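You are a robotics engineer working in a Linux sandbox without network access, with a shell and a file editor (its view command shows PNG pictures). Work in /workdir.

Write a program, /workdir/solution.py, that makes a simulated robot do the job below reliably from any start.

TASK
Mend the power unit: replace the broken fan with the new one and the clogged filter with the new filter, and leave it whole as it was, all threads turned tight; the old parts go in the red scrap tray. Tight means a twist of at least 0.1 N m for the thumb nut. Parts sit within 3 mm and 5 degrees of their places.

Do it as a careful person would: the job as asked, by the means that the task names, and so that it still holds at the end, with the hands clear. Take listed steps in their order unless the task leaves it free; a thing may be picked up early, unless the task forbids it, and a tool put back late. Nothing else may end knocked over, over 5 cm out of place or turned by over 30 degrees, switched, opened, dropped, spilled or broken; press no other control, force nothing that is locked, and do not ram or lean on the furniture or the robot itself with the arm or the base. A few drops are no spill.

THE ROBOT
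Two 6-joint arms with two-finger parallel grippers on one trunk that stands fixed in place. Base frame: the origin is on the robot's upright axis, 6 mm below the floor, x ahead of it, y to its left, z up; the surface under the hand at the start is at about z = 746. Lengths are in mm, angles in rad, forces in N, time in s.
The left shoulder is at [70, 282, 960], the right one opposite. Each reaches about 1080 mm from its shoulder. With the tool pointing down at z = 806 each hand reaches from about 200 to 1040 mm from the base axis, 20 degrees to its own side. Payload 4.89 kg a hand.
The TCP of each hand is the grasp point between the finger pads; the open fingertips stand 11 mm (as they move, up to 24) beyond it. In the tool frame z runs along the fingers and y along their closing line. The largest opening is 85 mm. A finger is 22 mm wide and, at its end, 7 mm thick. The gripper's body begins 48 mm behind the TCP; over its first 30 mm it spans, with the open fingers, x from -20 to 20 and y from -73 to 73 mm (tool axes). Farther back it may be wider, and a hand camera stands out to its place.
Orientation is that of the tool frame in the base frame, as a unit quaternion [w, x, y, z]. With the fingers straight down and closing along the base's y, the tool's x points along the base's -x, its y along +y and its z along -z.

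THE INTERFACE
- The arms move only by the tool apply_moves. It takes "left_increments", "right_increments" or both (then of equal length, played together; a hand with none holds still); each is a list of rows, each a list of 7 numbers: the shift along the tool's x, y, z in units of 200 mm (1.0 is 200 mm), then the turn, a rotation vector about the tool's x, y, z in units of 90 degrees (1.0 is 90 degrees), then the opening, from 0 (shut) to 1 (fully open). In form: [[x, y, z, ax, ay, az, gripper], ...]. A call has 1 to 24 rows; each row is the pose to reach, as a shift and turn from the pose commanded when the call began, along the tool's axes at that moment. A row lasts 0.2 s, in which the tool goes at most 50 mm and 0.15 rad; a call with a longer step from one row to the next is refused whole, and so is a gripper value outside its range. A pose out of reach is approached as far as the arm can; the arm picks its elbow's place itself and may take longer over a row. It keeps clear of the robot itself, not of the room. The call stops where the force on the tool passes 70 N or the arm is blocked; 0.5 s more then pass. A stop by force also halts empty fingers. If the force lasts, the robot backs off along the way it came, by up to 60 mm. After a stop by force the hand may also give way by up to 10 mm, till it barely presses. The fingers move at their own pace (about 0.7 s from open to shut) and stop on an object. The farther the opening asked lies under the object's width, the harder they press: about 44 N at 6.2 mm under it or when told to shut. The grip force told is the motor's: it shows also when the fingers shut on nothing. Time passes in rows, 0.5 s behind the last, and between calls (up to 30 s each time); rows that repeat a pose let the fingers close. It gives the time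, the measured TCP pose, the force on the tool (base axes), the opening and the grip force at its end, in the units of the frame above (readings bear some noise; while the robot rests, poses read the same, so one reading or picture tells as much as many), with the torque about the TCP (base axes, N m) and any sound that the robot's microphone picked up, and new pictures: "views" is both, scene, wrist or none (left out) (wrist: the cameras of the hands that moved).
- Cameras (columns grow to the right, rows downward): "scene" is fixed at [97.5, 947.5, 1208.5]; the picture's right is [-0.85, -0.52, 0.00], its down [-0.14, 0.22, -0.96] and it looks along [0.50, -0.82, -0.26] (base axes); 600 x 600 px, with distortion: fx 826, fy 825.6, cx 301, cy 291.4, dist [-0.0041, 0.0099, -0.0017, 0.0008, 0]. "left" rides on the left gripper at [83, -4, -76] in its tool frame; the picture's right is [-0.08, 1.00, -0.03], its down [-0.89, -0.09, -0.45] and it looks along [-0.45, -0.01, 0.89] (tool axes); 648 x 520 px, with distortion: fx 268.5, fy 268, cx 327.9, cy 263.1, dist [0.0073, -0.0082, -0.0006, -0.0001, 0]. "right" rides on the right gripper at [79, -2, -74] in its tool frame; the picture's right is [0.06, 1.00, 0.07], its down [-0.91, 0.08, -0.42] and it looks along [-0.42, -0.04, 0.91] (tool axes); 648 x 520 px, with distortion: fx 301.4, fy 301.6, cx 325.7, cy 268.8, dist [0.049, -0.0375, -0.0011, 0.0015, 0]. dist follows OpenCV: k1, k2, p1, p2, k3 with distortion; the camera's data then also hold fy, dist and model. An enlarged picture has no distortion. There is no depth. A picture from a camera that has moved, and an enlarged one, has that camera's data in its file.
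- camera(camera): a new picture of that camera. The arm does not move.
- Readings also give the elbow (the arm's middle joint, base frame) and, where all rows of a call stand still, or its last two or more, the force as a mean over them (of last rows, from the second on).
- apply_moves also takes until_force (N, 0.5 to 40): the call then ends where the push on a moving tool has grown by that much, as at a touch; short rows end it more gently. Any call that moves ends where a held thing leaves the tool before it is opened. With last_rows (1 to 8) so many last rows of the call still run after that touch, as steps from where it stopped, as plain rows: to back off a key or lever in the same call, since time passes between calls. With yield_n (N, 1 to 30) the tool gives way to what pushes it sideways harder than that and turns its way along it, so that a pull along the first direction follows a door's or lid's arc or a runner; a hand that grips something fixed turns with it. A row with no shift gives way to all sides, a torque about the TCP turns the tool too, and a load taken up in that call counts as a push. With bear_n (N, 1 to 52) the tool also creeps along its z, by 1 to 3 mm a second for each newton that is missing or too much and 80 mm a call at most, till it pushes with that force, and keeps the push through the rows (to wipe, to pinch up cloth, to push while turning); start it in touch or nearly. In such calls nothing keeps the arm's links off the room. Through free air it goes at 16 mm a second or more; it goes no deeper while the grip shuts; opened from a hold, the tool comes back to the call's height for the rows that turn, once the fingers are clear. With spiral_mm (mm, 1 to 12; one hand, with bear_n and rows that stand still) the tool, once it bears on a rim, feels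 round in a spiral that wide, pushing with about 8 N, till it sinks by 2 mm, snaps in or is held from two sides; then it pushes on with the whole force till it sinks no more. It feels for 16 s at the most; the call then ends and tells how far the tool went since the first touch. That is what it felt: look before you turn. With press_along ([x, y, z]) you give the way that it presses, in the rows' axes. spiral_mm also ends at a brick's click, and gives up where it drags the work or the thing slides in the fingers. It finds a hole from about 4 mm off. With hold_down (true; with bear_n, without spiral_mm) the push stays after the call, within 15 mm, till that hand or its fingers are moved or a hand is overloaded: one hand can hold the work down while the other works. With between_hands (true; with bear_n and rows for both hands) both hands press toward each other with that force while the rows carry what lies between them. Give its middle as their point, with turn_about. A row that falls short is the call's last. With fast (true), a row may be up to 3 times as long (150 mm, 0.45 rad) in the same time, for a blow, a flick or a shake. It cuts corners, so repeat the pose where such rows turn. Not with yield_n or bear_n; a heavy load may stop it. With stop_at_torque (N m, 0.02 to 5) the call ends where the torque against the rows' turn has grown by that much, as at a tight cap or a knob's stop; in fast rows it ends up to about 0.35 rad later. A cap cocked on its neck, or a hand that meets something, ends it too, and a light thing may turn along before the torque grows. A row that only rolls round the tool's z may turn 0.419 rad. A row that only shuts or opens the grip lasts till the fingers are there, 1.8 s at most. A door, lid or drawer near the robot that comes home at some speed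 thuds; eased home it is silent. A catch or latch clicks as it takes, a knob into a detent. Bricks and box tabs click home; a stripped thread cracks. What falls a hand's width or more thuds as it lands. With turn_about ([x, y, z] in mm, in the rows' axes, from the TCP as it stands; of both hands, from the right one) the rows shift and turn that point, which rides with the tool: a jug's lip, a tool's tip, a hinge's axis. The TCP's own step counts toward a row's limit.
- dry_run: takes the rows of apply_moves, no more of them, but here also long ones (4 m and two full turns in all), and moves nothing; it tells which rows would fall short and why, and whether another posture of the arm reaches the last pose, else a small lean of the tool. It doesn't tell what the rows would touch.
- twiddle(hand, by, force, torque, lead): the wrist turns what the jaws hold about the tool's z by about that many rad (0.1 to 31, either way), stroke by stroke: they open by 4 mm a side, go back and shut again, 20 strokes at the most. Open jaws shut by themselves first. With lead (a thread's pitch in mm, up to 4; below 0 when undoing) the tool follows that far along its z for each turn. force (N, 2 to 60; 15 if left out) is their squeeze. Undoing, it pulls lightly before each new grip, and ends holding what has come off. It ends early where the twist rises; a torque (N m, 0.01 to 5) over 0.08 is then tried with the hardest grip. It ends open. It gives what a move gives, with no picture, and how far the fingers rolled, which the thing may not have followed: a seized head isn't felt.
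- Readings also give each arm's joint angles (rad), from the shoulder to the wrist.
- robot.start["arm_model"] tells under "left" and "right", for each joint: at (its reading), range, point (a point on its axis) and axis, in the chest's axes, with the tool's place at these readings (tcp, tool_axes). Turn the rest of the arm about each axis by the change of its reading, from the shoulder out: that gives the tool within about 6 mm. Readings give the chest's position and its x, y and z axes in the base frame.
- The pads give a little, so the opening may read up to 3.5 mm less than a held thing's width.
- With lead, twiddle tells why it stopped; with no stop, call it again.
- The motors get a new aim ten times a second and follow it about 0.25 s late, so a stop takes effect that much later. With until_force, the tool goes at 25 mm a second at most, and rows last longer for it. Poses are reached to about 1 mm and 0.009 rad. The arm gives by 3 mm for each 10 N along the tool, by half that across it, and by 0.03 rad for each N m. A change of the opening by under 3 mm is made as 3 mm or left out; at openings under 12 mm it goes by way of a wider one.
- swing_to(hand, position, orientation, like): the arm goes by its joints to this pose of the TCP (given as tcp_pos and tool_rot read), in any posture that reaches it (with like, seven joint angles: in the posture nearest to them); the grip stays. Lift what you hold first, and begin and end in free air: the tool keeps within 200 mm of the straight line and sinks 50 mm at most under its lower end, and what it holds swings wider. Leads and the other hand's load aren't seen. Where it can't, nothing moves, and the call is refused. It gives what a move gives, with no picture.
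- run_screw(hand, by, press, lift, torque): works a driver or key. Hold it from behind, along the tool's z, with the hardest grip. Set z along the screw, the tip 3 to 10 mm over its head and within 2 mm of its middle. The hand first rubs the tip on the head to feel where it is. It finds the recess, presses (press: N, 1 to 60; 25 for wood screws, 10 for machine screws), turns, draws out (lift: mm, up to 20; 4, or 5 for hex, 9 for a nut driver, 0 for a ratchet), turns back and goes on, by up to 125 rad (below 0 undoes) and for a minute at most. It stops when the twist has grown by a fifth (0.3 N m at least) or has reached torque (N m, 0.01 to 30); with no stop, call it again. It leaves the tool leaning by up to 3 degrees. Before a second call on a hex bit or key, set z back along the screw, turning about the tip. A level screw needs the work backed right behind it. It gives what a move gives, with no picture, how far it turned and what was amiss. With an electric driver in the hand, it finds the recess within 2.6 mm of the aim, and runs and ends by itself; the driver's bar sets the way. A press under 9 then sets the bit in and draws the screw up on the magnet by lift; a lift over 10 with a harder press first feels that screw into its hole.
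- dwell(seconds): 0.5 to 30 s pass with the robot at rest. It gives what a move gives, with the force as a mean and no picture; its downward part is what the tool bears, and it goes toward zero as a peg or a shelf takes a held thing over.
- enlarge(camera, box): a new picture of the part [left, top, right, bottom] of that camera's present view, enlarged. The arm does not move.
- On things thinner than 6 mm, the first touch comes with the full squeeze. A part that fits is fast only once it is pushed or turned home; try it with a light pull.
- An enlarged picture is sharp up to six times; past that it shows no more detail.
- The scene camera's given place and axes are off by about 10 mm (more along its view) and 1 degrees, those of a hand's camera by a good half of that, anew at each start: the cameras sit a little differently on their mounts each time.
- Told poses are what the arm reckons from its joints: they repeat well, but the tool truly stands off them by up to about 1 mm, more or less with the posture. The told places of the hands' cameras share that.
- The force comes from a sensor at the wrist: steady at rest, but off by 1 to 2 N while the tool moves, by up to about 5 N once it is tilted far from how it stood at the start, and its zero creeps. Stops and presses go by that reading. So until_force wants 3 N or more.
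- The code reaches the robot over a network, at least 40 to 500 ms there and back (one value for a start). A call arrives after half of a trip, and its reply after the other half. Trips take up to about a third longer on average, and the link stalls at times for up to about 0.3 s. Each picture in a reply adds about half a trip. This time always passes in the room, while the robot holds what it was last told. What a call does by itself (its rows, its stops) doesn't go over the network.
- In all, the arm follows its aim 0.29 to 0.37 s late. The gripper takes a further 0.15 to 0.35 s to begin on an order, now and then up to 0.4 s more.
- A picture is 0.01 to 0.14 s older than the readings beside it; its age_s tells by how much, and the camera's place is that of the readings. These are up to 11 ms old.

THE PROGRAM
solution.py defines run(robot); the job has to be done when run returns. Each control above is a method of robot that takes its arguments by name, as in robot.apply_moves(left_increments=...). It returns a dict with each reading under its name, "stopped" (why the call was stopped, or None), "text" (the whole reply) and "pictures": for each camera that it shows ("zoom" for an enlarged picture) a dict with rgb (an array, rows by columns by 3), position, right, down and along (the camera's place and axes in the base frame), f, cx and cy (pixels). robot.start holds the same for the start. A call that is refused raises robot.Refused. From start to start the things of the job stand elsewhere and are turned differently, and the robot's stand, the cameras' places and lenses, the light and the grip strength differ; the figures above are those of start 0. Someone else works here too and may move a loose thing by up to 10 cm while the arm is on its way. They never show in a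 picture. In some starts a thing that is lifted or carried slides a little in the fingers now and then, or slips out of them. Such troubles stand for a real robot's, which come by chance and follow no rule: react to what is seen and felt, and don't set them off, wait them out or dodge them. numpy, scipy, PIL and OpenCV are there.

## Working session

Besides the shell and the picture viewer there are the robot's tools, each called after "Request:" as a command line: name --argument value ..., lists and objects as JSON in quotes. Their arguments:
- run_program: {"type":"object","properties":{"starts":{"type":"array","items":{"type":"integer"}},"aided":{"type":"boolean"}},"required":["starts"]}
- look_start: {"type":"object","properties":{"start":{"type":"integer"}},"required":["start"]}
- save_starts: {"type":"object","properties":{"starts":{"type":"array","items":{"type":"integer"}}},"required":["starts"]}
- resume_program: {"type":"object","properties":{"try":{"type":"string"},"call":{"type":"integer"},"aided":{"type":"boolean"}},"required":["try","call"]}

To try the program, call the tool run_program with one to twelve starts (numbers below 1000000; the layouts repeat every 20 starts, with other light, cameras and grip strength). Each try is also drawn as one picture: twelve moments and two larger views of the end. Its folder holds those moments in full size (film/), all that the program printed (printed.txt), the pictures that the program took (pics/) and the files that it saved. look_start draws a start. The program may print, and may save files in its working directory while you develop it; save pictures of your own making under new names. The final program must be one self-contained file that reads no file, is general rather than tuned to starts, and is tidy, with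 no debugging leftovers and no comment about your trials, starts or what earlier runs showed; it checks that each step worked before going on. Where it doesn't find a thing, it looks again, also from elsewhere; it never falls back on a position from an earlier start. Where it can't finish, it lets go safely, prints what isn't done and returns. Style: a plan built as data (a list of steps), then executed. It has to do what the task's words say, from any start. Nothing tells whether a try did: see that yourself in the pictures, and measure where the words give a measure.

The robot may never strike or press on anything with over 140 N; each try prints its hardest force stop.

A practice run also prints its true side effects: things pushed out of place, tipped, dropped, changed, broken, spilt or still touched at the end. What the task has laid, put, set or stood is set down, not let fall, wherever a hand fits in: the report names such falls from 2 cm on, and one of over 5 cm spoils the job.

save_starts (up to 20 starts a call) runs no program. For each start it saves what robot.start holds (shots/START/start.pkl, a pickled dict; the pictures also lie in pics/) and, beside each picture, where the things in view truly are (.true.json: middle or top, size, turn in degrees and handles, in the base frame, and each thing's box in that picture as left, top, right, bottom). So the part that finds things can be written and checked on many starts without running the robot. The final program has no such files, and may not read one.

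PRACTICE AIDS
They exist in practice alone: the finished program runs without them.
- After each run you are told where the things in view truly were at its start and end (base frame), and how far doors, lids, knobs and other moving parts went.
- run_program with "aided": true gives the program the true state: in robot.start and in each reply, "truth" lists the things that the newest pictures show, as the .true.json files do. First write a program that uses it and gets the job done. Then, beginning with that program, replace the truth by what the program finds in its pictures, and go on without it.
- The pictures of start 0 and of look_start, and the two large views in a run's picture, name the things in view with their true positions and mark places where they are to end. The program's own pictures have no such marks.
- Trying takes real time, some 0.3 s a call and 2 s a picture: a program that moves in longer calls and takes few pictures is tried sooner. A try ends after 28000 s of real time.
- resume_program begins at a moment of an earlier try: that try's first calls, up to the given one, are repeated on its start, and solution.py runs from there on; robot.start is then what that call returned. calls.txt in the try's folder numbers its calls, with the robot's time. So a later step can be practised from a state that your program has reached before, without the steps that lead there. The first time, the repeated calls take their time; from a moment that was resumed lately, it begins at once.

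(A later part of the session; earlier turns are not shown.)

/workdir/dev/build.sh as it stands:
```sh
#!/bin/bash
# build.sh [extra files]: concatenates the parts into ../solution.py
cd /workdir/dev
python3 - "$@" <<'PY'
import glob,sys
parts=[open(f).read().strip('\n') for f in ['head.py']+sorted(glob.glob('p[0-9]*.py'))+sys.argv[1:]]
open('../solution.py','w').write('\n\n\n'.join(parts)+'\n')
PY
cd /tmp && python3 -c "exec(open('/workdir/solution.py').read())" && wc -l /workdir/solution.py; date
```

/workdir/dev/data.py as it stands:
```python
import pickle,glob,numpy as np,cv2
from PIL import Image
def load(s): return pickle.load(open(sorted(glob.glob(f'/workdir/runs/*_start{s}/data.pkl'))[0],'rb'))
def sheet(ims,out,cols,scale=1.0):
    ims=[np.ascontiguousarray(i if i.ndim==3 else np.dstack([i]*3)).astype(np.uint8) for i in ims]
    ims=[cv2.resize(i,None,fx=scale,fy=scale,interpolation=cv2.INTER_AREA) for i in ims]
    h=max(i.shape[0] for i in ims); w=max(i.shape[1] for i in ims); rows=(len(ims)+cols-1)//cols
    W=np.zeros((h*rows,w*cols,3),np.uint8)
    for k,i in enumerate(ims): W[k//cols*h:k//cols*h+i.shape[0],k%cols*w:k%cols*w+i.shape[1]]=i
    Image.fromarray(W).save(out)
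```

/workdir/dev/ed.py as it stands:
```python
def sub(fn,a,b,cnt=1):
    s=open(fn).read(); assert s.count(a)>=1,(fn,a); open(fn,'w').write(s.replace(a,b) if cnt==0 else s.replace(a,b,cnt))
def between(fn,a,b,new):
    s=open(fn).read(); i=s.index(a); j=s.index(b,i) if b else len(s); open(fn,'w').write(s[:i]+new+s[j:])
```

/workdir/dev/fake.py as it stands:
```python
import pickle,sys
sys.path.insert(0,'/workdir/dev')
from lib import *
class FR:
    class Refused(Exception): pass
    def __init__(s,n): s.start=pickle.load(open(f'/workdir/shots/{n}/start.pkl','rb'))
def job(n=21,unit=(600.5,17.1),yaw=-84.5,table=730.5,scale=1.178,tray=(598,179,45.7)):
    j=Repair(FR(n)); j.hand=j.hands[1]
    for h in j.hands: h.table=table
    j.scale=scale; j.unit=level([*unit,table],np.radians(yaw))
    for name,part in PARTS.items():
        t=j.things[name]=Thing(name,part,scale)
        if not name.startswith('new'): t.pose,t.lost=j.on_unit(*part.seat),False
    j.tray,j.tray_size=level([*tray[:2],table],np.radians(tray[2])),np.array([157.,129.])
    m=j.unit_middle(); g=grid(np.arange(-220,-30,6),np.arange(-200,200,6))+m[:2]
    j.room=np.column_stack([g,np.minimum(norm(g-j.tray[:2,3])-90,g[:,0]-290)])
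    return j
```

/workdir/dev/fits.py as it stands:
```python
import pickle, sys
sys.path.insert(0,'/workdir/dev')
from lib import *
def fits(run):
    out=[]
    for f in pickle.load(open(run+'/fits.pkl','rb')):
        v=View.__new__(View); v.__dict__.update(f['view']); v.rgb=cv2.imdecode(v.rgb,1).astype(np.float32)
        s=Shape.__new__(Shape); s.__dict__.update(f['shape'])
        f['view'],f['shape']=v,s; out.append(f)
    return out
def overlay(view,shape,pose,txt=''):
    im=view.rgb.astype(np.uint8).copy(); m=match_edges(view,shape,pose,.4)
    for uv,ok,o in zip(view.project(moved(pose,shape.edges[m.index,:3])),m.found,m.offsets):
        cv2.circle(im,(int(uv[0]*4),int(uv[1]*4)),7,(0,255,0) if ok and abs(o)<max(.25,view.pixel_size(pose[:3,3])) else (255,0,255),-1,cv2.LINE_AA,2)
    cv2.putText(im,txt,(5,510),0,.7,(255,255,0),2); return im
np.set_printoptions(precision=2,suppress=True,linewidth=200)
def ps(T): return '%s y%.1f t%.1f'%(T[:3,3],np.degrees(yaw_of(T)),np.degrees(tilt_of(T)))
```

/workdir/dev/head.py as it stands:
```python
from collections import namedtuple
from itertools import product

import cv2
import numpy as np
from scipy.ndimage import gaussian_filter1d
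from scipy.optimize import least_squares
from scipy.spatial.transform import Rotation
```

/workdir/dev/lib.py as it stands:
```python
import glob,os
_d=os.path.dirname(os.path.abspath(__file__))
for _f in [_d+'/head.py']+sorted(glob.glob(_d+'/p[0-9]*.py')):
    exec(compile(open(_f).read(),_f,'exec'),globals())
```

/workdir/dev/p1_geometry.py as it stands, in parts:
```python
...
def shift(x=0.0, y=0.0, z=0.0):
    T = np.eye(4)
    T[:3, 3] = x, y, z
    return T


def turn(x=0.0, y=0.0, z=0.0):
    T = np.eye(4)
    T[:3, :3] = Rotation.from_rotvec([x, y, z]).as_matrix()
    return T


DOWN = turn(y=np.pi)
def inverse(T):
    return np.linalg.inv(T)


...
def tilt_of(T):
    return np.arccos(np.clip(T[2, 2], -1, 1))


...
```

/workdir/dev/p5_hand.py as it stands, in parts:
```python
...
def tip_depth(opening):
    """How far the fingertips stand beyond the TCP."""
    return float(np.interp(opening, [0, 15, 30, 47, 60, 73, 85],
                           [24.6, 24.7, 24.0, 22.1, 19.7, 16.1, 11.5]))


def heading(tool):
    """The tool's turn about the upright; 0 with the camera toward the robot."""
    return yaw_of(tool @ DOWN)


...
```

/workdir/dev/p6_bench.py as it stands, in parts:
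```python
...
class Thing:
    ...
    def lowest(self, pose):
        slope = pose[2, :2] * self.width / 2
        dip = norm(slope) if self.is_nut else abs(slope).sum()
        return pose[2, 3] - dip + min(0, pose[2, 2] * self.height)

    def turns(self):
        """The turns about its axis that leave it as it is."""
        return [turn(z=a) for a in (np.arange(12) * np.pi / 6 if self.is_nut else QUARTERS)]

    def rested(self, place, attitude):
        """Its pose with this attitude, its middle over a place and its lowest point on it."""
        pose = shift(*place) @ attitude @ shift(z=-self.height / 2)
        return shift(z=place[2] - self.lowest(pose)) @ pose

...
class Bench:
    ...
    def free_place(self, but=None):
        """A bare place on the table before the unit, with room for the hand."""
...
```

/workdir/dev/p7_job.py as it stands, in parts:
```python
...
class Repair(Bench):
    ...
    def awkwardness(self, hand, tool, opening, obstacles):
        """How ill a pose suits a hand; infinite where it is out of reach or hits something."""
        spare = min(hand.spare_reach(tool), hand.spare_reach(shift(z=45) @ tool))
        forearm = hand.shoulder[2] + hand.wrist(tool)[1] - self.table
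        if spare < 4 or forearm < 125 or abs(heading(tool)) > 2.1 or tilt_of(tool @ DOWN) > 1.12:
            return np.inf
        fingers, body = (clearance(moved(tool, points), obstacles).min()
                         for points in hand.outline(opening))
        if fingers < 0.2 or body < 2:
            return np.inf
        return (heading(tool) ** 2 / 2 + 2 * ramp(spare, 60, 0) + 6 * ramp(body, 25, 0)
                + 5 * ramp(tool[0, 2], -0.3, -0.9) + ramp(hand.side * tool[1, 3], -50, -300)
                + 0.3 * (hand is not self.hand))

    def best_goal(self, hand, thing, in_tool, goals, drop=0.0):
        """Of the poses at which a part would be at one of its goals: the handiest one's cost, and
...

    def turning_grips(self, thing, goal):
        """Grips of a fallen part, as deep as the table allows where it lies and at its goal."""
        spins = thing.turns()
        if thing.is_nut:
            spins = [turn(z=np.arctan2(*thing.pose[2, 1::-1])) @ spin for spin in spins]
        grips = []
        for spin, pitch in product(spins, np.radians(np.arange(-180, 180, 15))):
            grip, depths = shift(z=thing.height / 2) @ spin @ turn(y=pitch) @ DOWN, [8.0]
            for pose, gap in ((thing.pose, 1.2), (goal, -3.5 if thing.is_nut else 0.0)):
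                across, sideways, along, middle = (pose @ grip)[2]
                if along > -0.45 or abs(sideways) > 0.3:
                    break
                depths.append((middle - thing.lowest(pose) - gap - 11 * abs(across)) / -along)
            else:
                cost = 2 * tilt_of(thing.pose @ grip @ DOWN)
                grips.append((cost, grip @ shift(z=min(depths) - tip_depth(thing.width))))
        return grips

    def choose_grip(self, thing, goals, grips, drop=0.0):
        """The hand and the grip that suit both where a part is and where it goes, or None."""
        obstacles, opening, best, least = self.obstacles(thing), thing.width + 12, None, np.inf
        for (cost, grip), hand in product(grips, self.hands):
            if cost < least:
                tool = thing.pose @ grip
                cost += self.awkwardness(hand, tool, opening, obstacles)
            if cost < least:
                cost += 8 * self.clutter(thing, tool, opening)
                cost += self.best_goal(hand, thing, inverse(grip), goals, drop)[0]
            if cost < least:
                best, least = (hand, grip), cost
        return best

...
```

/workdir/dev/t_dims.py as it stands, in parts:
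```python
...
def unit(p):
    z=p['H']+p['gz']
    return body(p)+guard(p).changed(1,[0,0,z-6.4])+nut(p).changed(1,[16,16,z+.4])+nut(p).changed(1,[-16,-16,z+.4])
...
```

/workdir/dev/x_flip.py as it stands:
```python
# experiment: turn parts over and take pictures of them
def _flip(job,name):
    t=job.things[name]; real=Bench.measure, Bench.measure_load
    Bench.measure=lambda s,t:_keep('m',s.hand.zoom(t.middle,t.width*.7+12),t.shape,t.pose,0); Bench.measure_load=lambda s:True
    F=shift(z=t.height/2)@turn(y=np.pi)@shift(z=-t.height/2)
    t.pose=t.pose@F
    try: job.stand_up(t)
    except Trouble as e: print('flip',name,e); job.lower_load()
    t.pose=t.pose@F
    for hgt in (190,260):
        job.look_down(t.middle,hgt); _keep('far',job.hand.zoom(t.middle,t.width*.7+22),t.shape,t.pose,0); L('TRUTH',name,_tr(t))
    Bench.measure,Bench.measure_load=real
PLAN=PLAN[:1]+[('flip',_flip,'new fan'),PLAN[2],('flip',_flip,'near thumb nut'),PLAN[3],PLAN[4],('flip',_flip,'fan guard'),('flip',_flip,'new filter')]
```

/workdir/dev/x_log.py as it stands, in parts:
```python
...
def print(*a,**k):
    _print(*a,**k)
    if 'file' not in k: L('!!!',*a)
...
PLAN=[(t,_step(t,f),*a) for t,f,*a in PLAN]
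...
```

View /tmp/a.png

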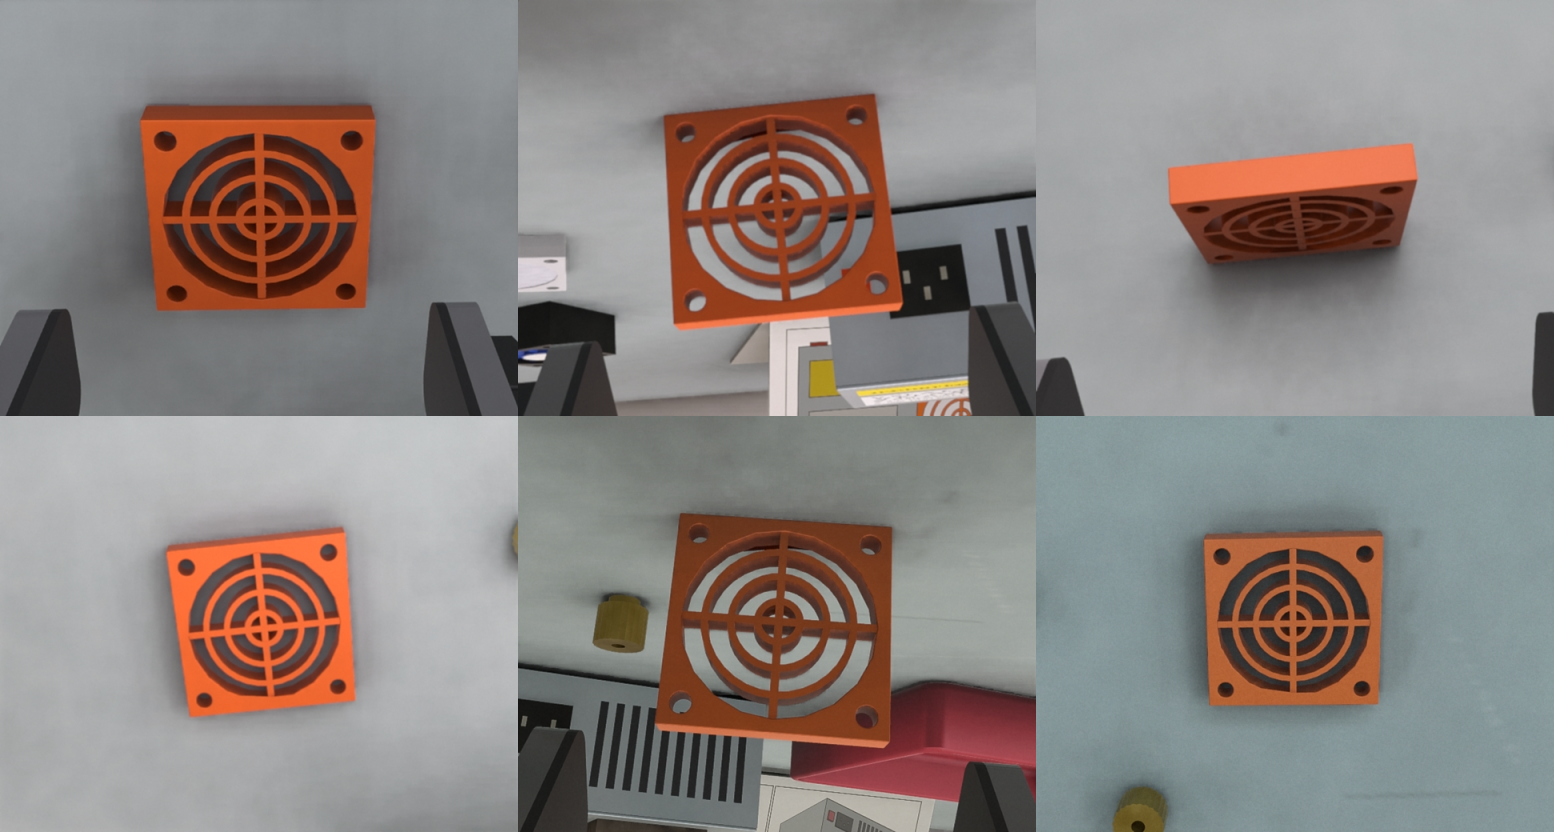

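```bash
cd /workdir && cat dev/ed.py; grep -n -B8 -A12 "slipped" runs/010_start127/log.txt | cut -c1-220 | head -40
```

```text
def sub(fn,a,b,cnt=1):
    s=open(fn).read(); assert s.count(a)>=1,(fn,a); open(fn,'w').write(s.replace(a,b) if cnt==0 else s.replace(a,b,cnt))
def between(fn,a,b,new):
    s=open(fn).read(); i=s.index(a); j=s.index(b,i) if b else len(s); open(fn,'w').write(s[:i]+new+s[j:])
288-   SEEN near thumb nut [449.5 223.9 744.2] [449.5 223.9 737.1] y-5.1 t0.0 [([449.0, 224.0, 745.0], -68.0, 0), ([600.0, 212.0, 834.0], 140.0, 0)]
289-#256 t941 l move<creep<reach_for [449.  224.2 781.6] y-1.8 t0.2 F [-0.8 -0.2 -0.3] w 27.3 0.0 
290-#257 t943 l move<reach_for<fetch [448.7 224.3 764.6] y-1.8 t0.1 F [-0.8 -0.3 -0.1] w 27.3 0.1 
291-#258 t944 l move<settle<reach_for [450.1 224.5 765. ] y-1.8 t0.2 F [-1.2 -0.2 -0.2] w 27.3 0.0 
292-#259 t946 l move<settle<reach_for [449.4 223.6 763.9] y-1.8 t0.1 F [-0.9  0.  -0.2] w 27.3 0.1 
293-#260 t948 l set_opening<close_on<fetch [449.4 223.6 763.9] y-1.8 t0.2 F [-0.9 -0.2 -0.2] w 13.9 24.6 
294-#261 t949 l move<fetch<screw_on [449.5 223.8 776.4] y-1.8 t0.2 F [-0.8  0.  -1.2] w 13.9 25.5 
295-#262 t951 l move<rise<travel [449.2 223.7 885.5] y-1.8 t0.3 F [-0.8  0.  -0.9] w 8.1 0.0 stopped in row 6 (left hand): the held thing left the tool; the commanded pose is now the measured one
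296:!!! screw on the near thumb nut: the near thumb nut slipped out of the fingers
297-#263 t953 l move<travel<look_down [ 545.4  199.1 1037.9] y0.2 t0.3 F [-1.1  0.1 -1. ] w 85.3 0.0 
298-   FIT #265 find_unit<recover [574.9 219.3 737.4] y-62.5 t0.4 share 0.97 like 0.47
299-#266 t956 l move<travel<visit_unit [579.9 208.9 884.8] y27.7 t0.2 F [-0.9 -0.1 -0.1] w 85.3 0.1 
300-   FIT #267 track_unit<visit_unit<recover [574.8 219.2 737.1] y-62.5 t0.0 share 0.99 like 0.52
301-#268 t959 l move<travel<look_down [ 474.7  199.  1037.5] y0.3 t0.2 F [-0.7  0.1 -1.1] w 85.3 0.0 
302-#270 t962 l move<travel<look_down [618.5 390.6 996.4] y-0.2 t0.1 F [-1.1 -0.6 -0.5] w 85.3 0.0 
303-   TRAY [578.1 391.1 737.1] y104.5 t0.0 [148.  129.3]
304-=== STEP screw on the near thumb nut
305-#272 t965 l move<travel<look_down [449.1 223.9 927.3] y-0.1 t0.0 F [-0.7  0.3 -0.5] w 85.3 0.0 
306-   FIT #274 recognise<find<located [469.  271.5 740.4] y0.2 t4.1 share 0.53 like 0.41
307-   NOT SEEN near thumb nut [([471.0, 273.0, 744.0], 114.0, 90), ([600.0, 212.0, 834.0], 140.0, 0)]
308-   FIT #274 recognise<find<located [476.9 275.1 745.4] y-1.5 t90.3 share 0.95 like 0.54
```

```bash
cd /workdir/dev && python3 - <<'E'
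from ed import *
between('p7_job.py','    def turning_grips','    def choose_grip','''    def turning_grips(self, thing, goal):
        """Grips of a fallen part, as deep as the table allows where it lies and at its goal."""
        grips, goals = [], [goal @ spin for spin in thing.turns()]
        for spin, pitch in product(thing.turns(), np.radians(np.arange(-180, 180, 15))):
            grip, depths = shift(z=thing.height / 2) @ spin @ turn(y=pitch) @ DOWN, [8.0]
            goal = min(goals, key=lambda pose: abs((pose @ grip)[2, 1]) + (pose @ grip)[2, 2])
            for pose, gap in ((thing.pose, 1.2), (goal, -3.5 if thing.is_nut else 0.0)):
                across, sideways, along, middle = (pose @ grip)[2]
                if along > -0.45 or abs(sideways) > 0.3:
                    break
                depths.append((middle - thing.lowest(pose) - gap - 11 * abs(across)) / -along)
            else:
                cost = 2 * tilt_of(thing.pose @ grip @ DOWN)
                grips.append((cost, grip @ shift(z=min(depths) - tip_depth(thing.width))))
        return grips

''')
sub('p7_job.py','''        if spare < 4 or forearm < 125 or abs(heading(tool)) > 2.1 or tilt_of(tool @ DOWN) > 1.12:
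            return np.inf
''','''        leans_back = tool[0, 3] - 285 * tool[0, 2] > max(tool[0, 3] + 125, self.unit[0, 3] + 60)
        if (spare < 4 or forearm < 125 or leans_back or abs(heading(tool)) > 2.1
                or tilt_of(tool @ DOWN) > 1.12):
            return np.inf
''')
E
cat > /tmp/t.py <<'E'
import sys; sys.path.insert(0,'/workdir/dev')
from fake import *
import time
j=job()
for name,place in (('near thumb nut',[466,-5,730.5]),('new fan',[680,-200,730.5]),('new fan',[466,-5,730.5])):
  t=j.things[name]; t.lost=False
  for tilt,yaw in ((np.pi,0),(np.pi,.6),(np.pi/2,0),(np.pi/2,np.pi),(np.pi/2,1.5),(np.pi/2,.7),(np.pi/2,-2.3)):
    t.pose=t.rested(np.array(place),turn(z=yaw)@turn(y=tilt))
    left=1 if tilt>2 else 0
    goals=[t.rested(j.free_place(t),turn(z=y)@turn(y=left*np.pi/2)) for y in (np.arange(12)*np.pi/6)[:12 if left else 3]]
    t0=time.time(); g=j.turning_grips(t,goals[0]); c=j.choose_grip(t,goals,g,5)
    s=''
    if c:
        h,grip=c; tool=t.pose@grip; cost,goal=j.best_goal(h,t,inverse(grip),goals,5); T=goal@grip
        s='%s pick tilt %.0f head %.0f put tilt %.0f head %.0f cost %.1f'%(h.name,*np.degrees([tilt_of(tool@DOWN),heading(tool),tilt_of(T@DOWN),heading(T)]),cost)
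    print(name,round(tilt,1),yaw,len(g),s,'%.1fs'%(time.time()-t0))
  t.lost=True
E
python3 /tmp/t.py
```

```text
near thumb nut 3.1 0 72 right pick tilt 30 head 0 put tilt 60 head -90 cost 1.2 0.6s
near thumb nut 3.1 0.6 72 right pick tilt 30 head 4 put tilt 60 head -90 cost 1.2 0.6s
near thumb nut 1.6 0 6  0.1s
near thumb nut 1.6 3.141592653589793 6 right pick tilt 30 head -0 put tilt 60 head -90 cost 1.3 0.1s
near thumb nut 1.6 1.5 6 right pick tilt 60 head 86 put tilt 30 head 0 cost 0.0 0.3s
near thumb nut 1.6 0.7 6  0.1s
near thumb nut 1.6 -2.3 6 right pick tilt 30 head 48 put tilt 60 head -90 cost 1.3 0.1s
new fan 3.1 0 24 right pick tilt 30 head 0 put tilt 60 head -90 cost 1.4 0.1s
new fan 3.1 0.6 24 right pick tilt 30 head 34 put tilt 60 head -90 cost 1.4 0.1s
new fan 1.6 0 6  0.0s
new fan 1.6 3.141592653589793 6 right pick tilt 30 head -0 put tilt 60 head -90 cost 1.2 0.1s
new fan 1.6 1.5 6 right pick tilt 60 head 86 put tilt 30 head 0 cost 0.0 0.1s
new fan 1.6 0.7 6  0.0s
new fan 1.6 -2.3 6 right pick tilt 30 head 48 put tilt 60 head -90 cost 1.2 0.1s
new fan 3.1 0 24 right pick tilt 30 head 0 put tilt 60 head -90 cost 1.4 0.1s
new fan 3.1 0.6 24 right pick tilt 30 head 34 put tilt 60 head -90 cost 1.4 0.1s
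new fan 1.6 0 6  0.0s
new fan 1.6 3.141592653589793 6 right pick tilt 30 head -0 put tilt 60 head -90 cost 1.2 0.0s
new fan 1.6 1.5 6 right pick tilt 30 head -94 put tilt 60 head -90 cost 1.2 0.1s
new fan 1.6 0.7 6 right pick tilt 45 head 40 put tilt 45 head 0 cost 5.3 0.1s
new fan 1.6 -2.3 6 right pick tilt 30 head 48 put tilt 60 head -90 cost 1.2 0.1s
```

```bash
cd /workdir/dev && python3 - <<'E'
from ed import *
between('x_flip.py','PLAN=PLAN',None,"PLAN=PLAN[:1]+[('flip',_flip,'new fan'),PLAN[2],('flip',_flip,'near thumb nut'),('flip',_flip,'new filter')]\n")
E
./build.sh x_log.py x_flip.py
```

```text
1615 /workdir/solution.py
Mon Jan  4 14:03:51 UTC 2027
```

Request:
run_program --starts '[121,135]' --aided true

```text
start 121: the program ran to its end; ended at 472 s after 152 calls; force stops 0; side effects: none; picture: runs/013_start121/film.png
truly, at the start (base frame, mm): new fan middle [680.0, -201.0, 741.0], turned 22.0 degrees; new filter middle [574.0, -182.0, 735.0], turned -107.0 degrees; fan guard middle [601.0, 16.0, 817.0], turned -85.0 degrees; thumb nut middle [580.0, 33.0, 828.0], turned -85.0 degrees; thumb nut middle [621.0, -1.0, 829.0], turned -136.0 degrees; broken fan middle [601.0, 16.0, 796.0], turned -85.0 degrees; clogged filter middle [601.0, 16.0, 809.0], turned -85.0 degrees; red scrap tray top [598.0, 180.0, 735.0], turned 46.0 degrees; red scrap tray middle [598.0, 180.0, 744.0], turned -134.0 degrees; vented power unit middle [602.0, -6.0, 780.0], turned -85.0 degrees; filter rest middle [546.0, -228.0, 737.0], turned -93.0 degrees; leaflet middle [834.0, 71.0, 856.0], turned -105.0 degrees; blue plug middle [749.0, 351.0, 736.0], turned -78.0 degrees; blue data lead middle [701.0, 428.0, 734.0]
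truly, at the end (base frame, mm): new fan middle [640.0, -254.0, 741.0], turned 35.0 degrees; new filter middle [469.0, -6.0, 769.0], turned -91.0 degrees; fan guard middle [600.0, 17.0, 817.0], turned -84.0 degrees; thumb nut middle [470.0, -7.0, 738.0], turned 0.0 degrees; thumb nut middle [621.0, -1.0, 829.0], turned -135.0 degrees; broken fan middle [600.0, 16.0, 796.0], turned -84.0 degrees; clogged filter middle [600.0, 16.0, 809.0], turned -84.0 degrees; red scrap tray top [598.0, 180.0, 735.0], turned 46.0 degrees; vented power unit middle [601.0, -6.0, 780.0], turned -84.0 degrees; red scrap tray middle [598.0, 180.0, 744.0], turned -134.0 degrees; filter rest middle [546.0, -228.0, 737.0], turned -93.0 degrees; blue data lead middle [701.0, 428.0, 734.0]; leaflet middle [834.0, 71.0, 856.0], turned -105.0 degrees; blue plug middle [749.0, 351.0, 736.0], turned -78.0 degrees
flip new fan the fingers missed the new fan
flip near thumb nut the fingers missed the near thumb nut
flip new filter the new filter doesn't come to rest at its place
The power unit is mended.

start 135: the program ran to its end; ended at 561 s after 205 calls; force stops 0; side effects: none; picture: runs/013_start135/film.png
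truly, at the start (base frame, mm): new fan middle [629.0, -345.0, 749.0], turned -57.0 degrees; new filter middle [530.0, -132.0, 744.0], turned -124.0 degrees; fan guard middle [654.0, -42.0, 826.0], turned -107.0 degrees; thumb nut middle [641.0, -18.0, 837.0], turned 158.0 degrees; thumb nut middle [666.0, -65.0, 838.0], turned 168.0 degrees; broken fan middle [654.0, -42.0, 805.0], turned -107.0 degrees; clogged filter middle [654.0, -42.0, 818.0], turned -107.0 degrees; red scrap tray top [657.0, 118.0, 744.0], turned 69.0 degrees; filter rest middle [475.0, -160.0, 746.0], turned -84.0 degrees; red scrap tray middle [657.0, 118.0, 753.0], turned -111.0 degrees; vented power unit middle [646.0, -63.0, 789.0], turned -107.0 degrees
truly, at the end (base frame, mm): 
The power unit is mended.
```

```bash
cd /workdir/runs && grep -n "TRUTH\|leant\|!!!\|===" 013_start135/log.txt 013_start121/log.txt | cut -c1-200; sed -n 55,100p 013_start135/log.txt | cut -c1-150; cat > /tmp/t.py <<'E'
import sys; sys.path.insert(0,'/workdir/dev')
from fits import *
ims=[]
for f in fits('013_start135'):
    if f['tag'] in ('m','far'):
        im=f['view'].rgb.astype(np.uint8).copy(); cv2.putText(im,str(f['n']),(5,510),0,1,(255,255,0),2); ims.append(im)
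from data import sheet
print(len(ims))
sheet(ims[:12],'/tmp/a.png',4,0.65); sheet(ims[12:],'/tmp/b.png',3,0.6)
E
python3 /tmp/t.py
```

```text
013_start135/log.txt:1:=== STEP look over the bench
013_start135/log.txt:90:TRUTH new fan [([511.0, -33.0, 751.0], -60.0, 180)]
013_start135/log.txt:92:TRUTH new fan [([511.0, -33.0, 751.0], -60.0, 180)]
013_start135/log.txt:93:=== STEP take off the near thumb nut
013_start135/log.txt:152:TRUTH near thumb nut [([641.0, -18.0, 837.0], 158.0, 0), ([666.0, -65.0, 838.0], 168.0, 0)]
013_start135/log.txt:154:TRUTH near thumb nut [([641.0, -18.0, 837.0], 158.0, 0), ([666.0, -65.0, 838.0], 168.0, 0)]
013_start135/log.txt:189:TRUTH new filter [([530.0, -132.0, 744.0], -124.0, 0)]
013_start135/log.txt:191:TRUTH new filter [([530.0, -132.0, 744.0], -124.0, 0)]
013_start135/log.txt:192:!!! The power unit is mended.
013_start121/log.txt:1:=== STEP look over the bench
013_start121/log.txt:66:!!! flip new fan the fingers missed the new fan
013_start121/log.txt:69:TRUTH new fan [([640.0, -254.0, 741.0], 35.0, 0)]
013_start121/log.txt:71:TRUTH new fan [([640.0, -254.0, 741.0], 35.0, 0)]
013_start121/log.txt:72:=== STEP take off the near thumb nut
013_start121/log.txt:120:!!! flip near thumb nut the fingers missed the near thumb nut
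013_start121/log.txt:123:TRUTH near thumb nut [([469.0, -7.0, 738.0], 0.0, 90), ([621.0, -1.0, 829.0], -135.0, 0)]
013_start121/log.txt:125:TRUTH near thumb nut [([469.0, -7.0, 738.0], 0.0, 90), ([621.0, -1.0, 829.0], -135.0, 0)]
013_start121/log.txt:139:!!! flip new filter the new filter doesn't come to rest at its place
013_start121/log.txt:145:TRUTH new filter [([469.0, -6.0, 769.0], -91.0, 90)]
013_start121/log.txt:147:TRUTH new filter [([469.0, -6.0, 769.0], -91.0, 90)]
013_start121/log.txt:148:!!! The power unit is mended.
   SEEN new filter [ 530.  -132.   742.9] [ 530.  -132.   739.1] y55.9 t0.0 [([530.0, -132.0, 744.0], -124.0, 0)]
#55 t108 r move<travel<reach_for [ 611.2 -318.4  888.2] y-57.1 t30.2 F [-0.1 -0.7  0.7] w 71.2 0.0 
#56 t112 r move<creep<reach_for [ 612.  -317.4  804. ] y-57.1 t30.2 F [-0.2 -0.8  1.1] w 71.2 0.0 
#58 t114 r move<reach_for<pick_up [ 615.5 -323.6  791.9] y-57.1 t30.2 F [-0.3 -0.9  0.9] w 59.3 0.0 
#59 t117 r move<reach_for<pick_up [ 622.3 -334.3  769.1] y-57.1 t30.2 F [-0.1 -0.7  1. ] w 59.3 0.1 
#60 t118 r move<reach_for<pick_up [ 624.1 -336.4  764.8] y-57.1 t30.2 F [-0.2 -0.5  1.4] w 59.3 0.1 
#61 t121 r set_opening<close_on<pick_up [ 624.  -336.3  764.9] y-57.1 t30.2 F [ 0.1 -0.9  1.1] w 47.3 25.0 
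#62 t123 r move<pick_up<stand_up [ 623.8 -336.4  777. ] y-57.1 t30.2 F [ 0.1 -1.2  0.3] w 47.3 24.7 
#63 t125 r move<rise<travel [ 624.3 -336.9  887.8] y-57.1 t30.2 F [ 0.  -1.   0.1] w 47.3 25.0 
#64 t130 r move<travel<set_down [533.3 -81.5 888.5] y60.6 t41.6 F [1.3 1.2 2.9] w 47.3 25.2 
#65 t133 r move<travel<set_down [510.5 -17.4 888. ] y90.2 t59.9 F [0.2 0.4 3.3] w 47.3 24.4 
#66 t137 r move<creep<set_down [511.  -17.1 812.7] y90.0 t59.7 F [0.1 0.5 2.9] w 47.3 24.4 
#67 t138 r move<creep<set_down [511.1 -17.2 802. ] y90.0 t59.7 F [0.4 0.3 3.3] w 47.3 25.2 
#68 t140 r move<set_down<stand_up [511.2 -17.5 778.5] y90.0 t59.7 F [-0.5  0.4  3.5] w 47.3 24.2 
#69 t141 r move<set_down<stand_up [510.4 -17.6 777.5] y89.9 t59.7 F [0.5 0.7 3.9] w 47.3 25.0 stopped in row 4 (right hand): TOUCH
#70 t143 r set_opening<let_go<back_off [510.4 -17.6 777.5] y90.0 t59.7 F [0.  0.5 3.2] w 57.2 0.1 
#71 t145 r move<back_off<set_down [510.5  21.6 799.7] y89.9 t59.7 F [0.1 0.4 3. ] w 57.2 0.0 
#73 t148 r move<rise<travel [510.7  21.5 888.5] y89.9 t59.7 F [0.  0.4 2.8] w 71.2 0.2 
#74 t151 r move<travel<reach_for [510.5 -67.2 888.4] y89.8 t29.8 F [-2.3  0.2 -1.1] w 71.2 0.0 
#75 t155 r move<creep<reach_for [511.5 -66.7 820.5] y89.8 t29.8 F [-2.1 -0.1 -1. ] w 71.2 0.0 
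#77 t156 r move<reach_for<pick_up [511.2 -60.3 808.6] y89.9 t29.7 F [-2.1 -0.5 -0.5] w 59.3 0.1 
#78 t159 r move<reach_for<pick_up [511.  -47.6 786.7] y89.8 t29.8 F [-2.1  0.  -0.6] w 59.3 0.0 
#79 t161 r move<reach_for<pick_up [511.  -45.2 781.8] y89.8 t29.8 F [-2.5 -0.7 -0.8] w 59.3 0.1 
#80 t163 r set_opening<close_on<pick_up [511.  -45.3 781.8] y89.7 t29.7 F [-2.  -0.3 -0.7] w 47.3 24.6 
#81 t165 r move<pick_up<stand_up [511.4 -44.9 793.7] y89.7 t29.7 F [-2.9 -0.2 -1.6] w 47.3 25.0 
#82 t167 r move<rise<travel [511.  -45.4 888.4] y89.9 t29.7 F [-1.9 -0.3 -1.4] w 47.3 24.5 
#83 t171 r move<travel<set_down [501.8 -16.6 887.5] y120.2 t60.4 F [-0.6 -1.9  1.6] w 47.3 24.5 
#84 t175 r move<creep<set_down [501.1 -16.9 800.3] y120.0 t60.3 F [-1.1 -1.2  1.8] w 47.3 24.3 
#85 t177 r move<creep<set_down [501.  -17.5 790.2] y120.2 t60.3 F [-0.9 -1.3  1.3] w 47.3 24.4 
#86 t179 r move<set_down<stand_up [502.4 -17.2 766.3] y120.0 t60.3 F [-1.2 -1.5  1.5] w 47.3 24.6 
#87 t181 r move<set_down<stand_up [501.  -17.2 759.9] y120.2 t60.3 F [-1.1 -1.3  2.8] w 47.3 24.7 stopped in row 8 (right hand): TOUCH
#88 t183 r set_opening<let_go<back_off [501.  -17.2 759.9] y120.2 t60.3 F [-1.  -1.2  2.2] w 57.2 0.1 
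#89 t185 r move<back_off<set_down [481.4  16.4 782.2] y120.2 t60.4 F [-0.9 -1.8  1.6] w 57.2 0.1 
#91 t188 r move<rise<travel [481.1  16.2 888.1] y120.2 t60.3 F [-1.1 -1.5  1.2] w 85.3 0.2 
#92 t193 r move<travel<look_down [511.  -34.2 929. ] y-0.2 t0.3 F [-0.1  0.3  0.5] w 85.3 0.0 
TRUTH new fan [([511.0, -33.0, 751.0], -60.0, 180)]
#95 t195 r move<travel<look_down [511.5 -33.4 999.6] y-0.2 t0.2 F [-0.1 -0.1 -0.1] w 85.3 0.0 
TRUTH new fan [([511.0, -33.0, 751.0], -60.0, 180)]
=== STEP take off the near thumb nut
#98 t198 r move<travel<visit_unit [650.2 -52.2 887.2] y-16.6 t0.1 F [-0.8  0.1  0.4] w 85.3 0.0 
   FIT #99 track_unit<visit_unit<reach_for [653.7 -41.4 739.1] y-106.7 t0.0 share 0.96 like 0.53
#100 t201 r move<travel<reach_for [641.  -18.  901.6] y13.2 t0.3 F [ 0.1 -0.3 -0.1] w 39.3 0.0 
#101 t202 r move<creep<reach_for [641.2 -18.  900.5] y13.2 t0.3 F [ 0.  -0.1 -0.2] w 39.3 0.0 
   FIT #102 recognise<measure<reach_for [640.4 -18.2 830.9] y-109.8 t0.1 share 0.98 like 0.62
   SEEN near thumb nut [641.  -18.  836.8] [641.  -18.  829.7] y-109.8 t0.0 [([641.0, -18.0, 837.0], 158.0, 0), ([666.0, -65.0, 838.0], 168.0, 0)]
#103 t204 r move<reach_for<pick_up [641.2 -18.1 883. ] y13.2 t0.3 F [-0.1  0.2  0.4] w 27.3 0.0 
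18
```

View /tmp/a.png

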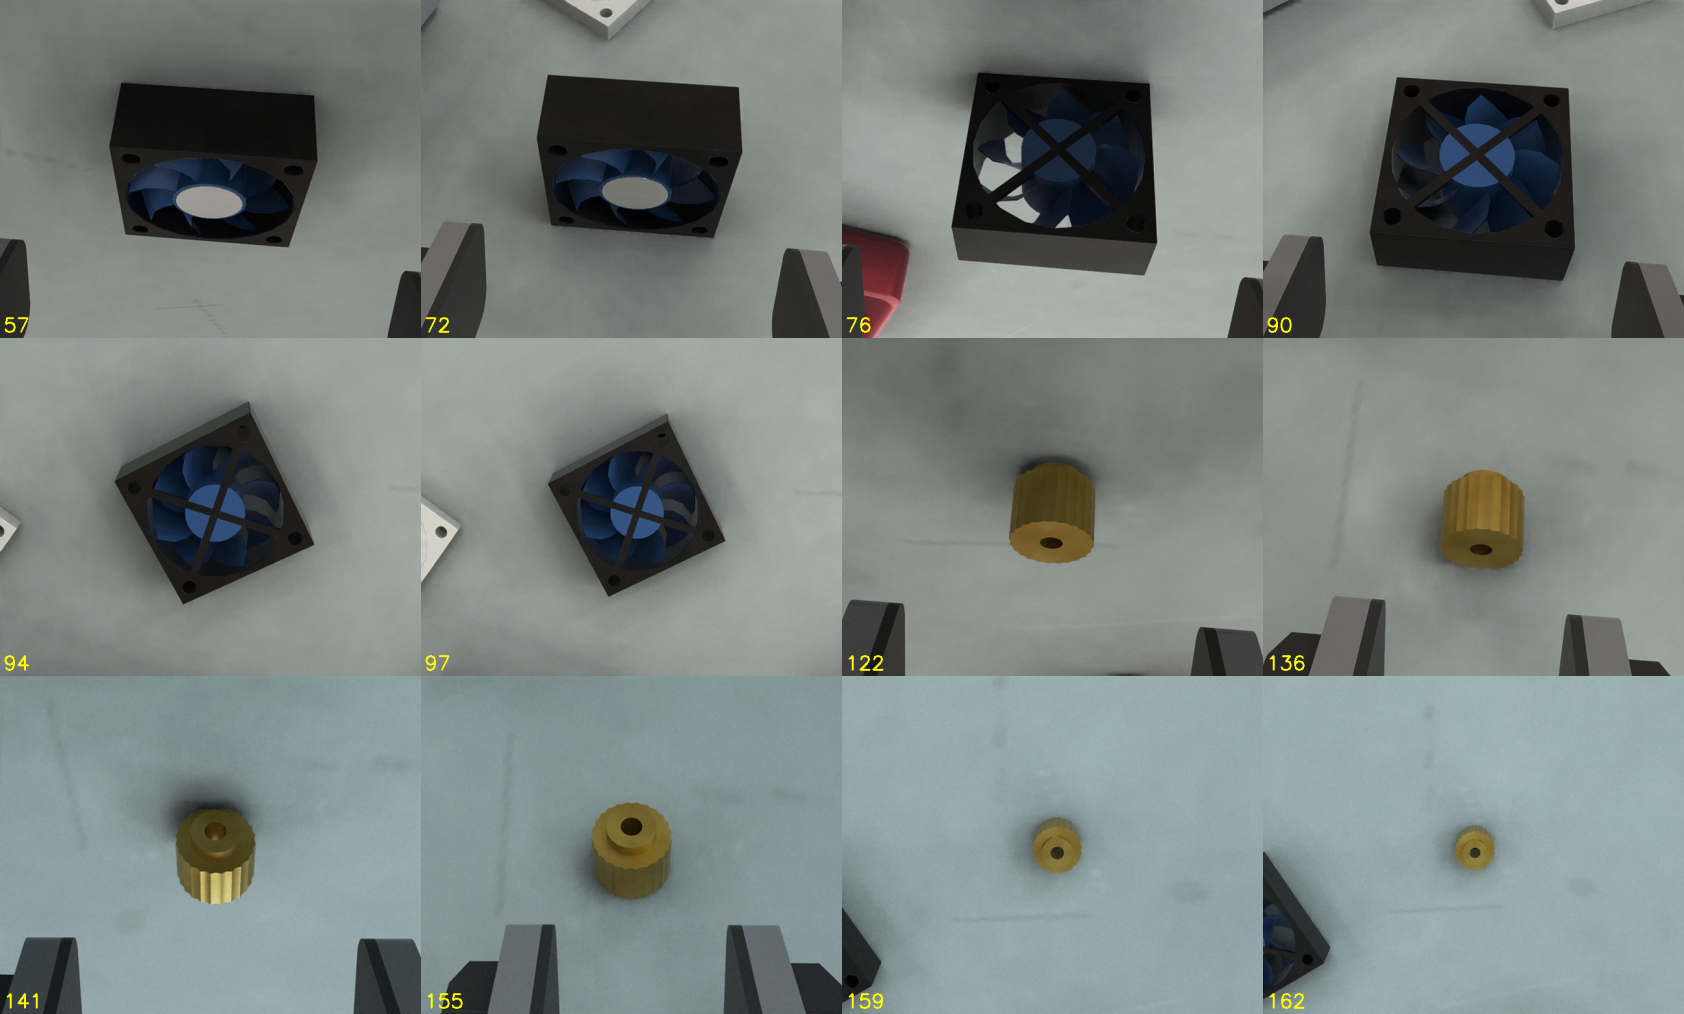

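View /tmp/b.png

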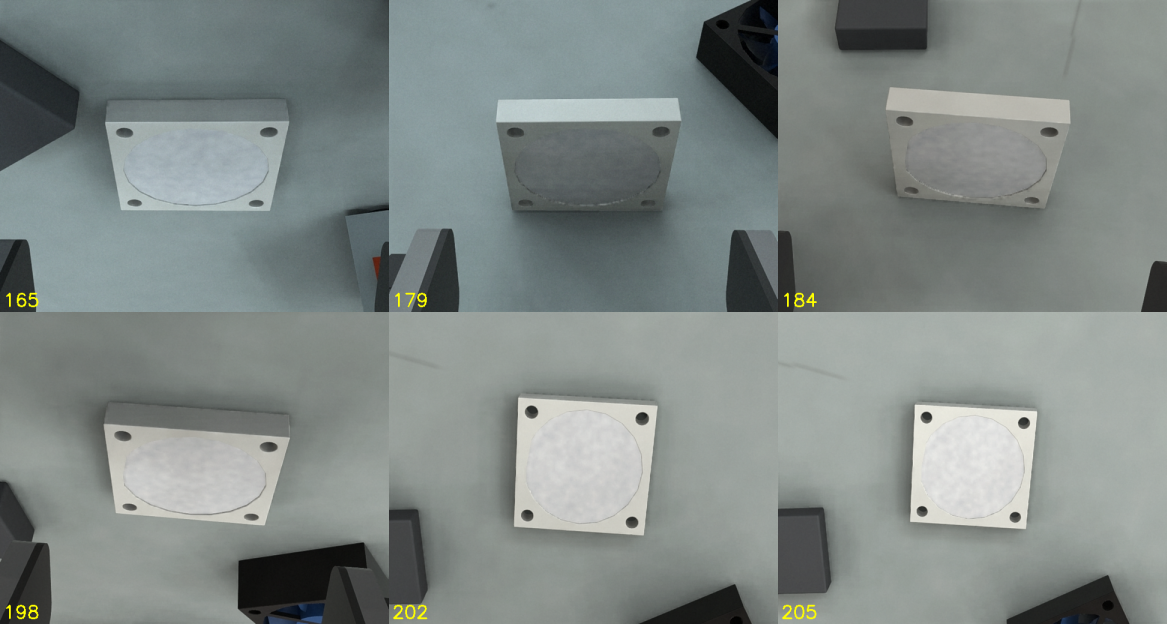

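```bash
cd /workdir/runs && sed -n 94,121p 013_start121/log.txt | cut -c1-150
```

```text
#94 t357 r move<back_off<set_down [467.7  -6.9 804.6] y0.2 t0.3 F [ 0.3  0.  -0.7] w 25.1 0.1 
   FIT #95 recognise<measure<set_down [467.7  -6.5 732.1] y0.3 t0.2 share 1.00 like 0.66
   SEEN near thumb nut [468.3  -6.6 738.1] [468.3  -6.6 731. ] y0.3 t0.0 [([468.0, -7.0, 738.0], 86.0, 0), ([621.0, -1.0, 829.0], -135.0, 0)]
#96 t359 r move<rise<travel [467.7  -7.  879.4] y0.2 t0.3 F [-0.1  0.3 -0.8] w 39.2 0.1 
#97 t361 r move<travel<reach_for [434.5  -6.3 880.3] y0.2 t30.1 F [0.  0.4 0.8] w 39.2 0.1 
#98 t365 r move<creep<reach_for [432.4  -6.6 797.7] y0.2 t30.1 F [0.  0.8 0.7] w 39.2 0.1 
#100 t367 r move<reach_for<pick_up [444.   -6.7 781. ] y0.2 t30.1 F [-0.3  0.6  1.1] w 27.3 0.0 
#101 t369 r move<reach_for<pick_up [453.8  -7.  764.2] y0.2 t30.1 F [0.1 0.1 1.3] w 27.3 0.0 
#102 t370 r move<reach_for<pick_up [455.6  -6.8 759.1] y0.2 t30.1 F [0.1 0.5 0.5] w 27.3 0.0 
#103 t373 r set_opening<close_on<pick_up [455.6  -6.8 759.2] y0.2 t30.1 F [-0.5  0.5  1. ] w 14.9 24.0 
#104 t374 r move<pick_up<stand_up [455.9  -6.8 771.1] y0.2 t30.1 F [-0.1  1.2  0.8] w 14.9 23.7 
#105 t376 r move<rise<travel [455.8  -7.1 879.4] y0.2 t30.1 F [-0.1  0.6  0.5] w 14.9 23.7 
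#106 t382 r move<travel<set_down [467.6 -27.1 880.1] y-90.1 t59.9 F [ 1.2 -0.8 -0.1] w 14.9 23.6 
#107 t386 r move<creep<set_down [468.  -26.9 791.1] y-90.2 t59.8 F [ 1.2 -0.6  0.2] w 14.9 23.6 
#108 t387 r move<creep<set_down [467.3 -27.9 780.9] y-90.2 t59.8 F [ 1.2 -0.9  0.1] w 14.9 23.9 
#109 t389 r move<set_down<stand_up [467.3 -27.4 757. ] y-90.2 t59.8 F [ 1.7 -0.9 -0.2] w 14.9 23.5 
#110 t391 r move<set_down<stand_up [468.2 -27.2 753. ] y-90.2 t59.8 F [ 1.1 -0.9  0.1] w 14.9 24.1 stopped in row 7 (right hand): TOUCH
#111 t393 r set_opening<let_go<back_off [468.2 -27.2 753. ] y-90.2 t59.8 F [ 1.1 -0.5 -0.1] w 25.1 0.1 
#112 t395 r move<back_off<set_down [467.2 -65.4 775. ] y-90.2 t59.8 F [ 1.6 -1.  -0.5] w 25.1 0.1 
#114 t397 r move<rise<travel [467.7 -66.1 880. ] y-90.2 t59.8 F [ 0.9 -1.  -0.5] w 39.2 0.1 
#115 t403 r move<travel<reach_for [468.   60.6 880.1] y90.2 t60.1 F [-0.4  1.6 -1.4] w 39.2 0.0 
#116 t408 r move<creep<reach_for [467.9  59.4 776.6] y90.2 t60.1 F [-0.5  1.7 -1. ] w 39.2 0.1 
#118 t409 r move<reach_for<pick_up [468.4  43.9 766.8] y90.2 t60.1 F [-0.5  1.8 -0.8] w 27.3 0.2 
#119 t412 r move<reach_for<pick_up [467.5  25.  756.4] y90.2 t60.2 F [-0.4  1.6 -0.8] w 27.3 0.1 
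#120 t413 r move<reach_for<pick_up [467.5  20.9 754.4] y90.2 t60.2 F [-0.5  1.7 -0.6] w 27.3 0.0 
#121 t416 r set_opening<close_on<pick_up [467.5  20.9 754.4] y90.2 t60.2 F [-0.9  1.8 -0.5] w 8.1 0.1 
!!! flip near thumb nut the fingers missed the near thumb nut
#122 t418 r move<rise<travel [467.   20.6 879.8] y90.3 t59.9 F [-0.7  1.7 -1. ] w 85.3 0.1 
```

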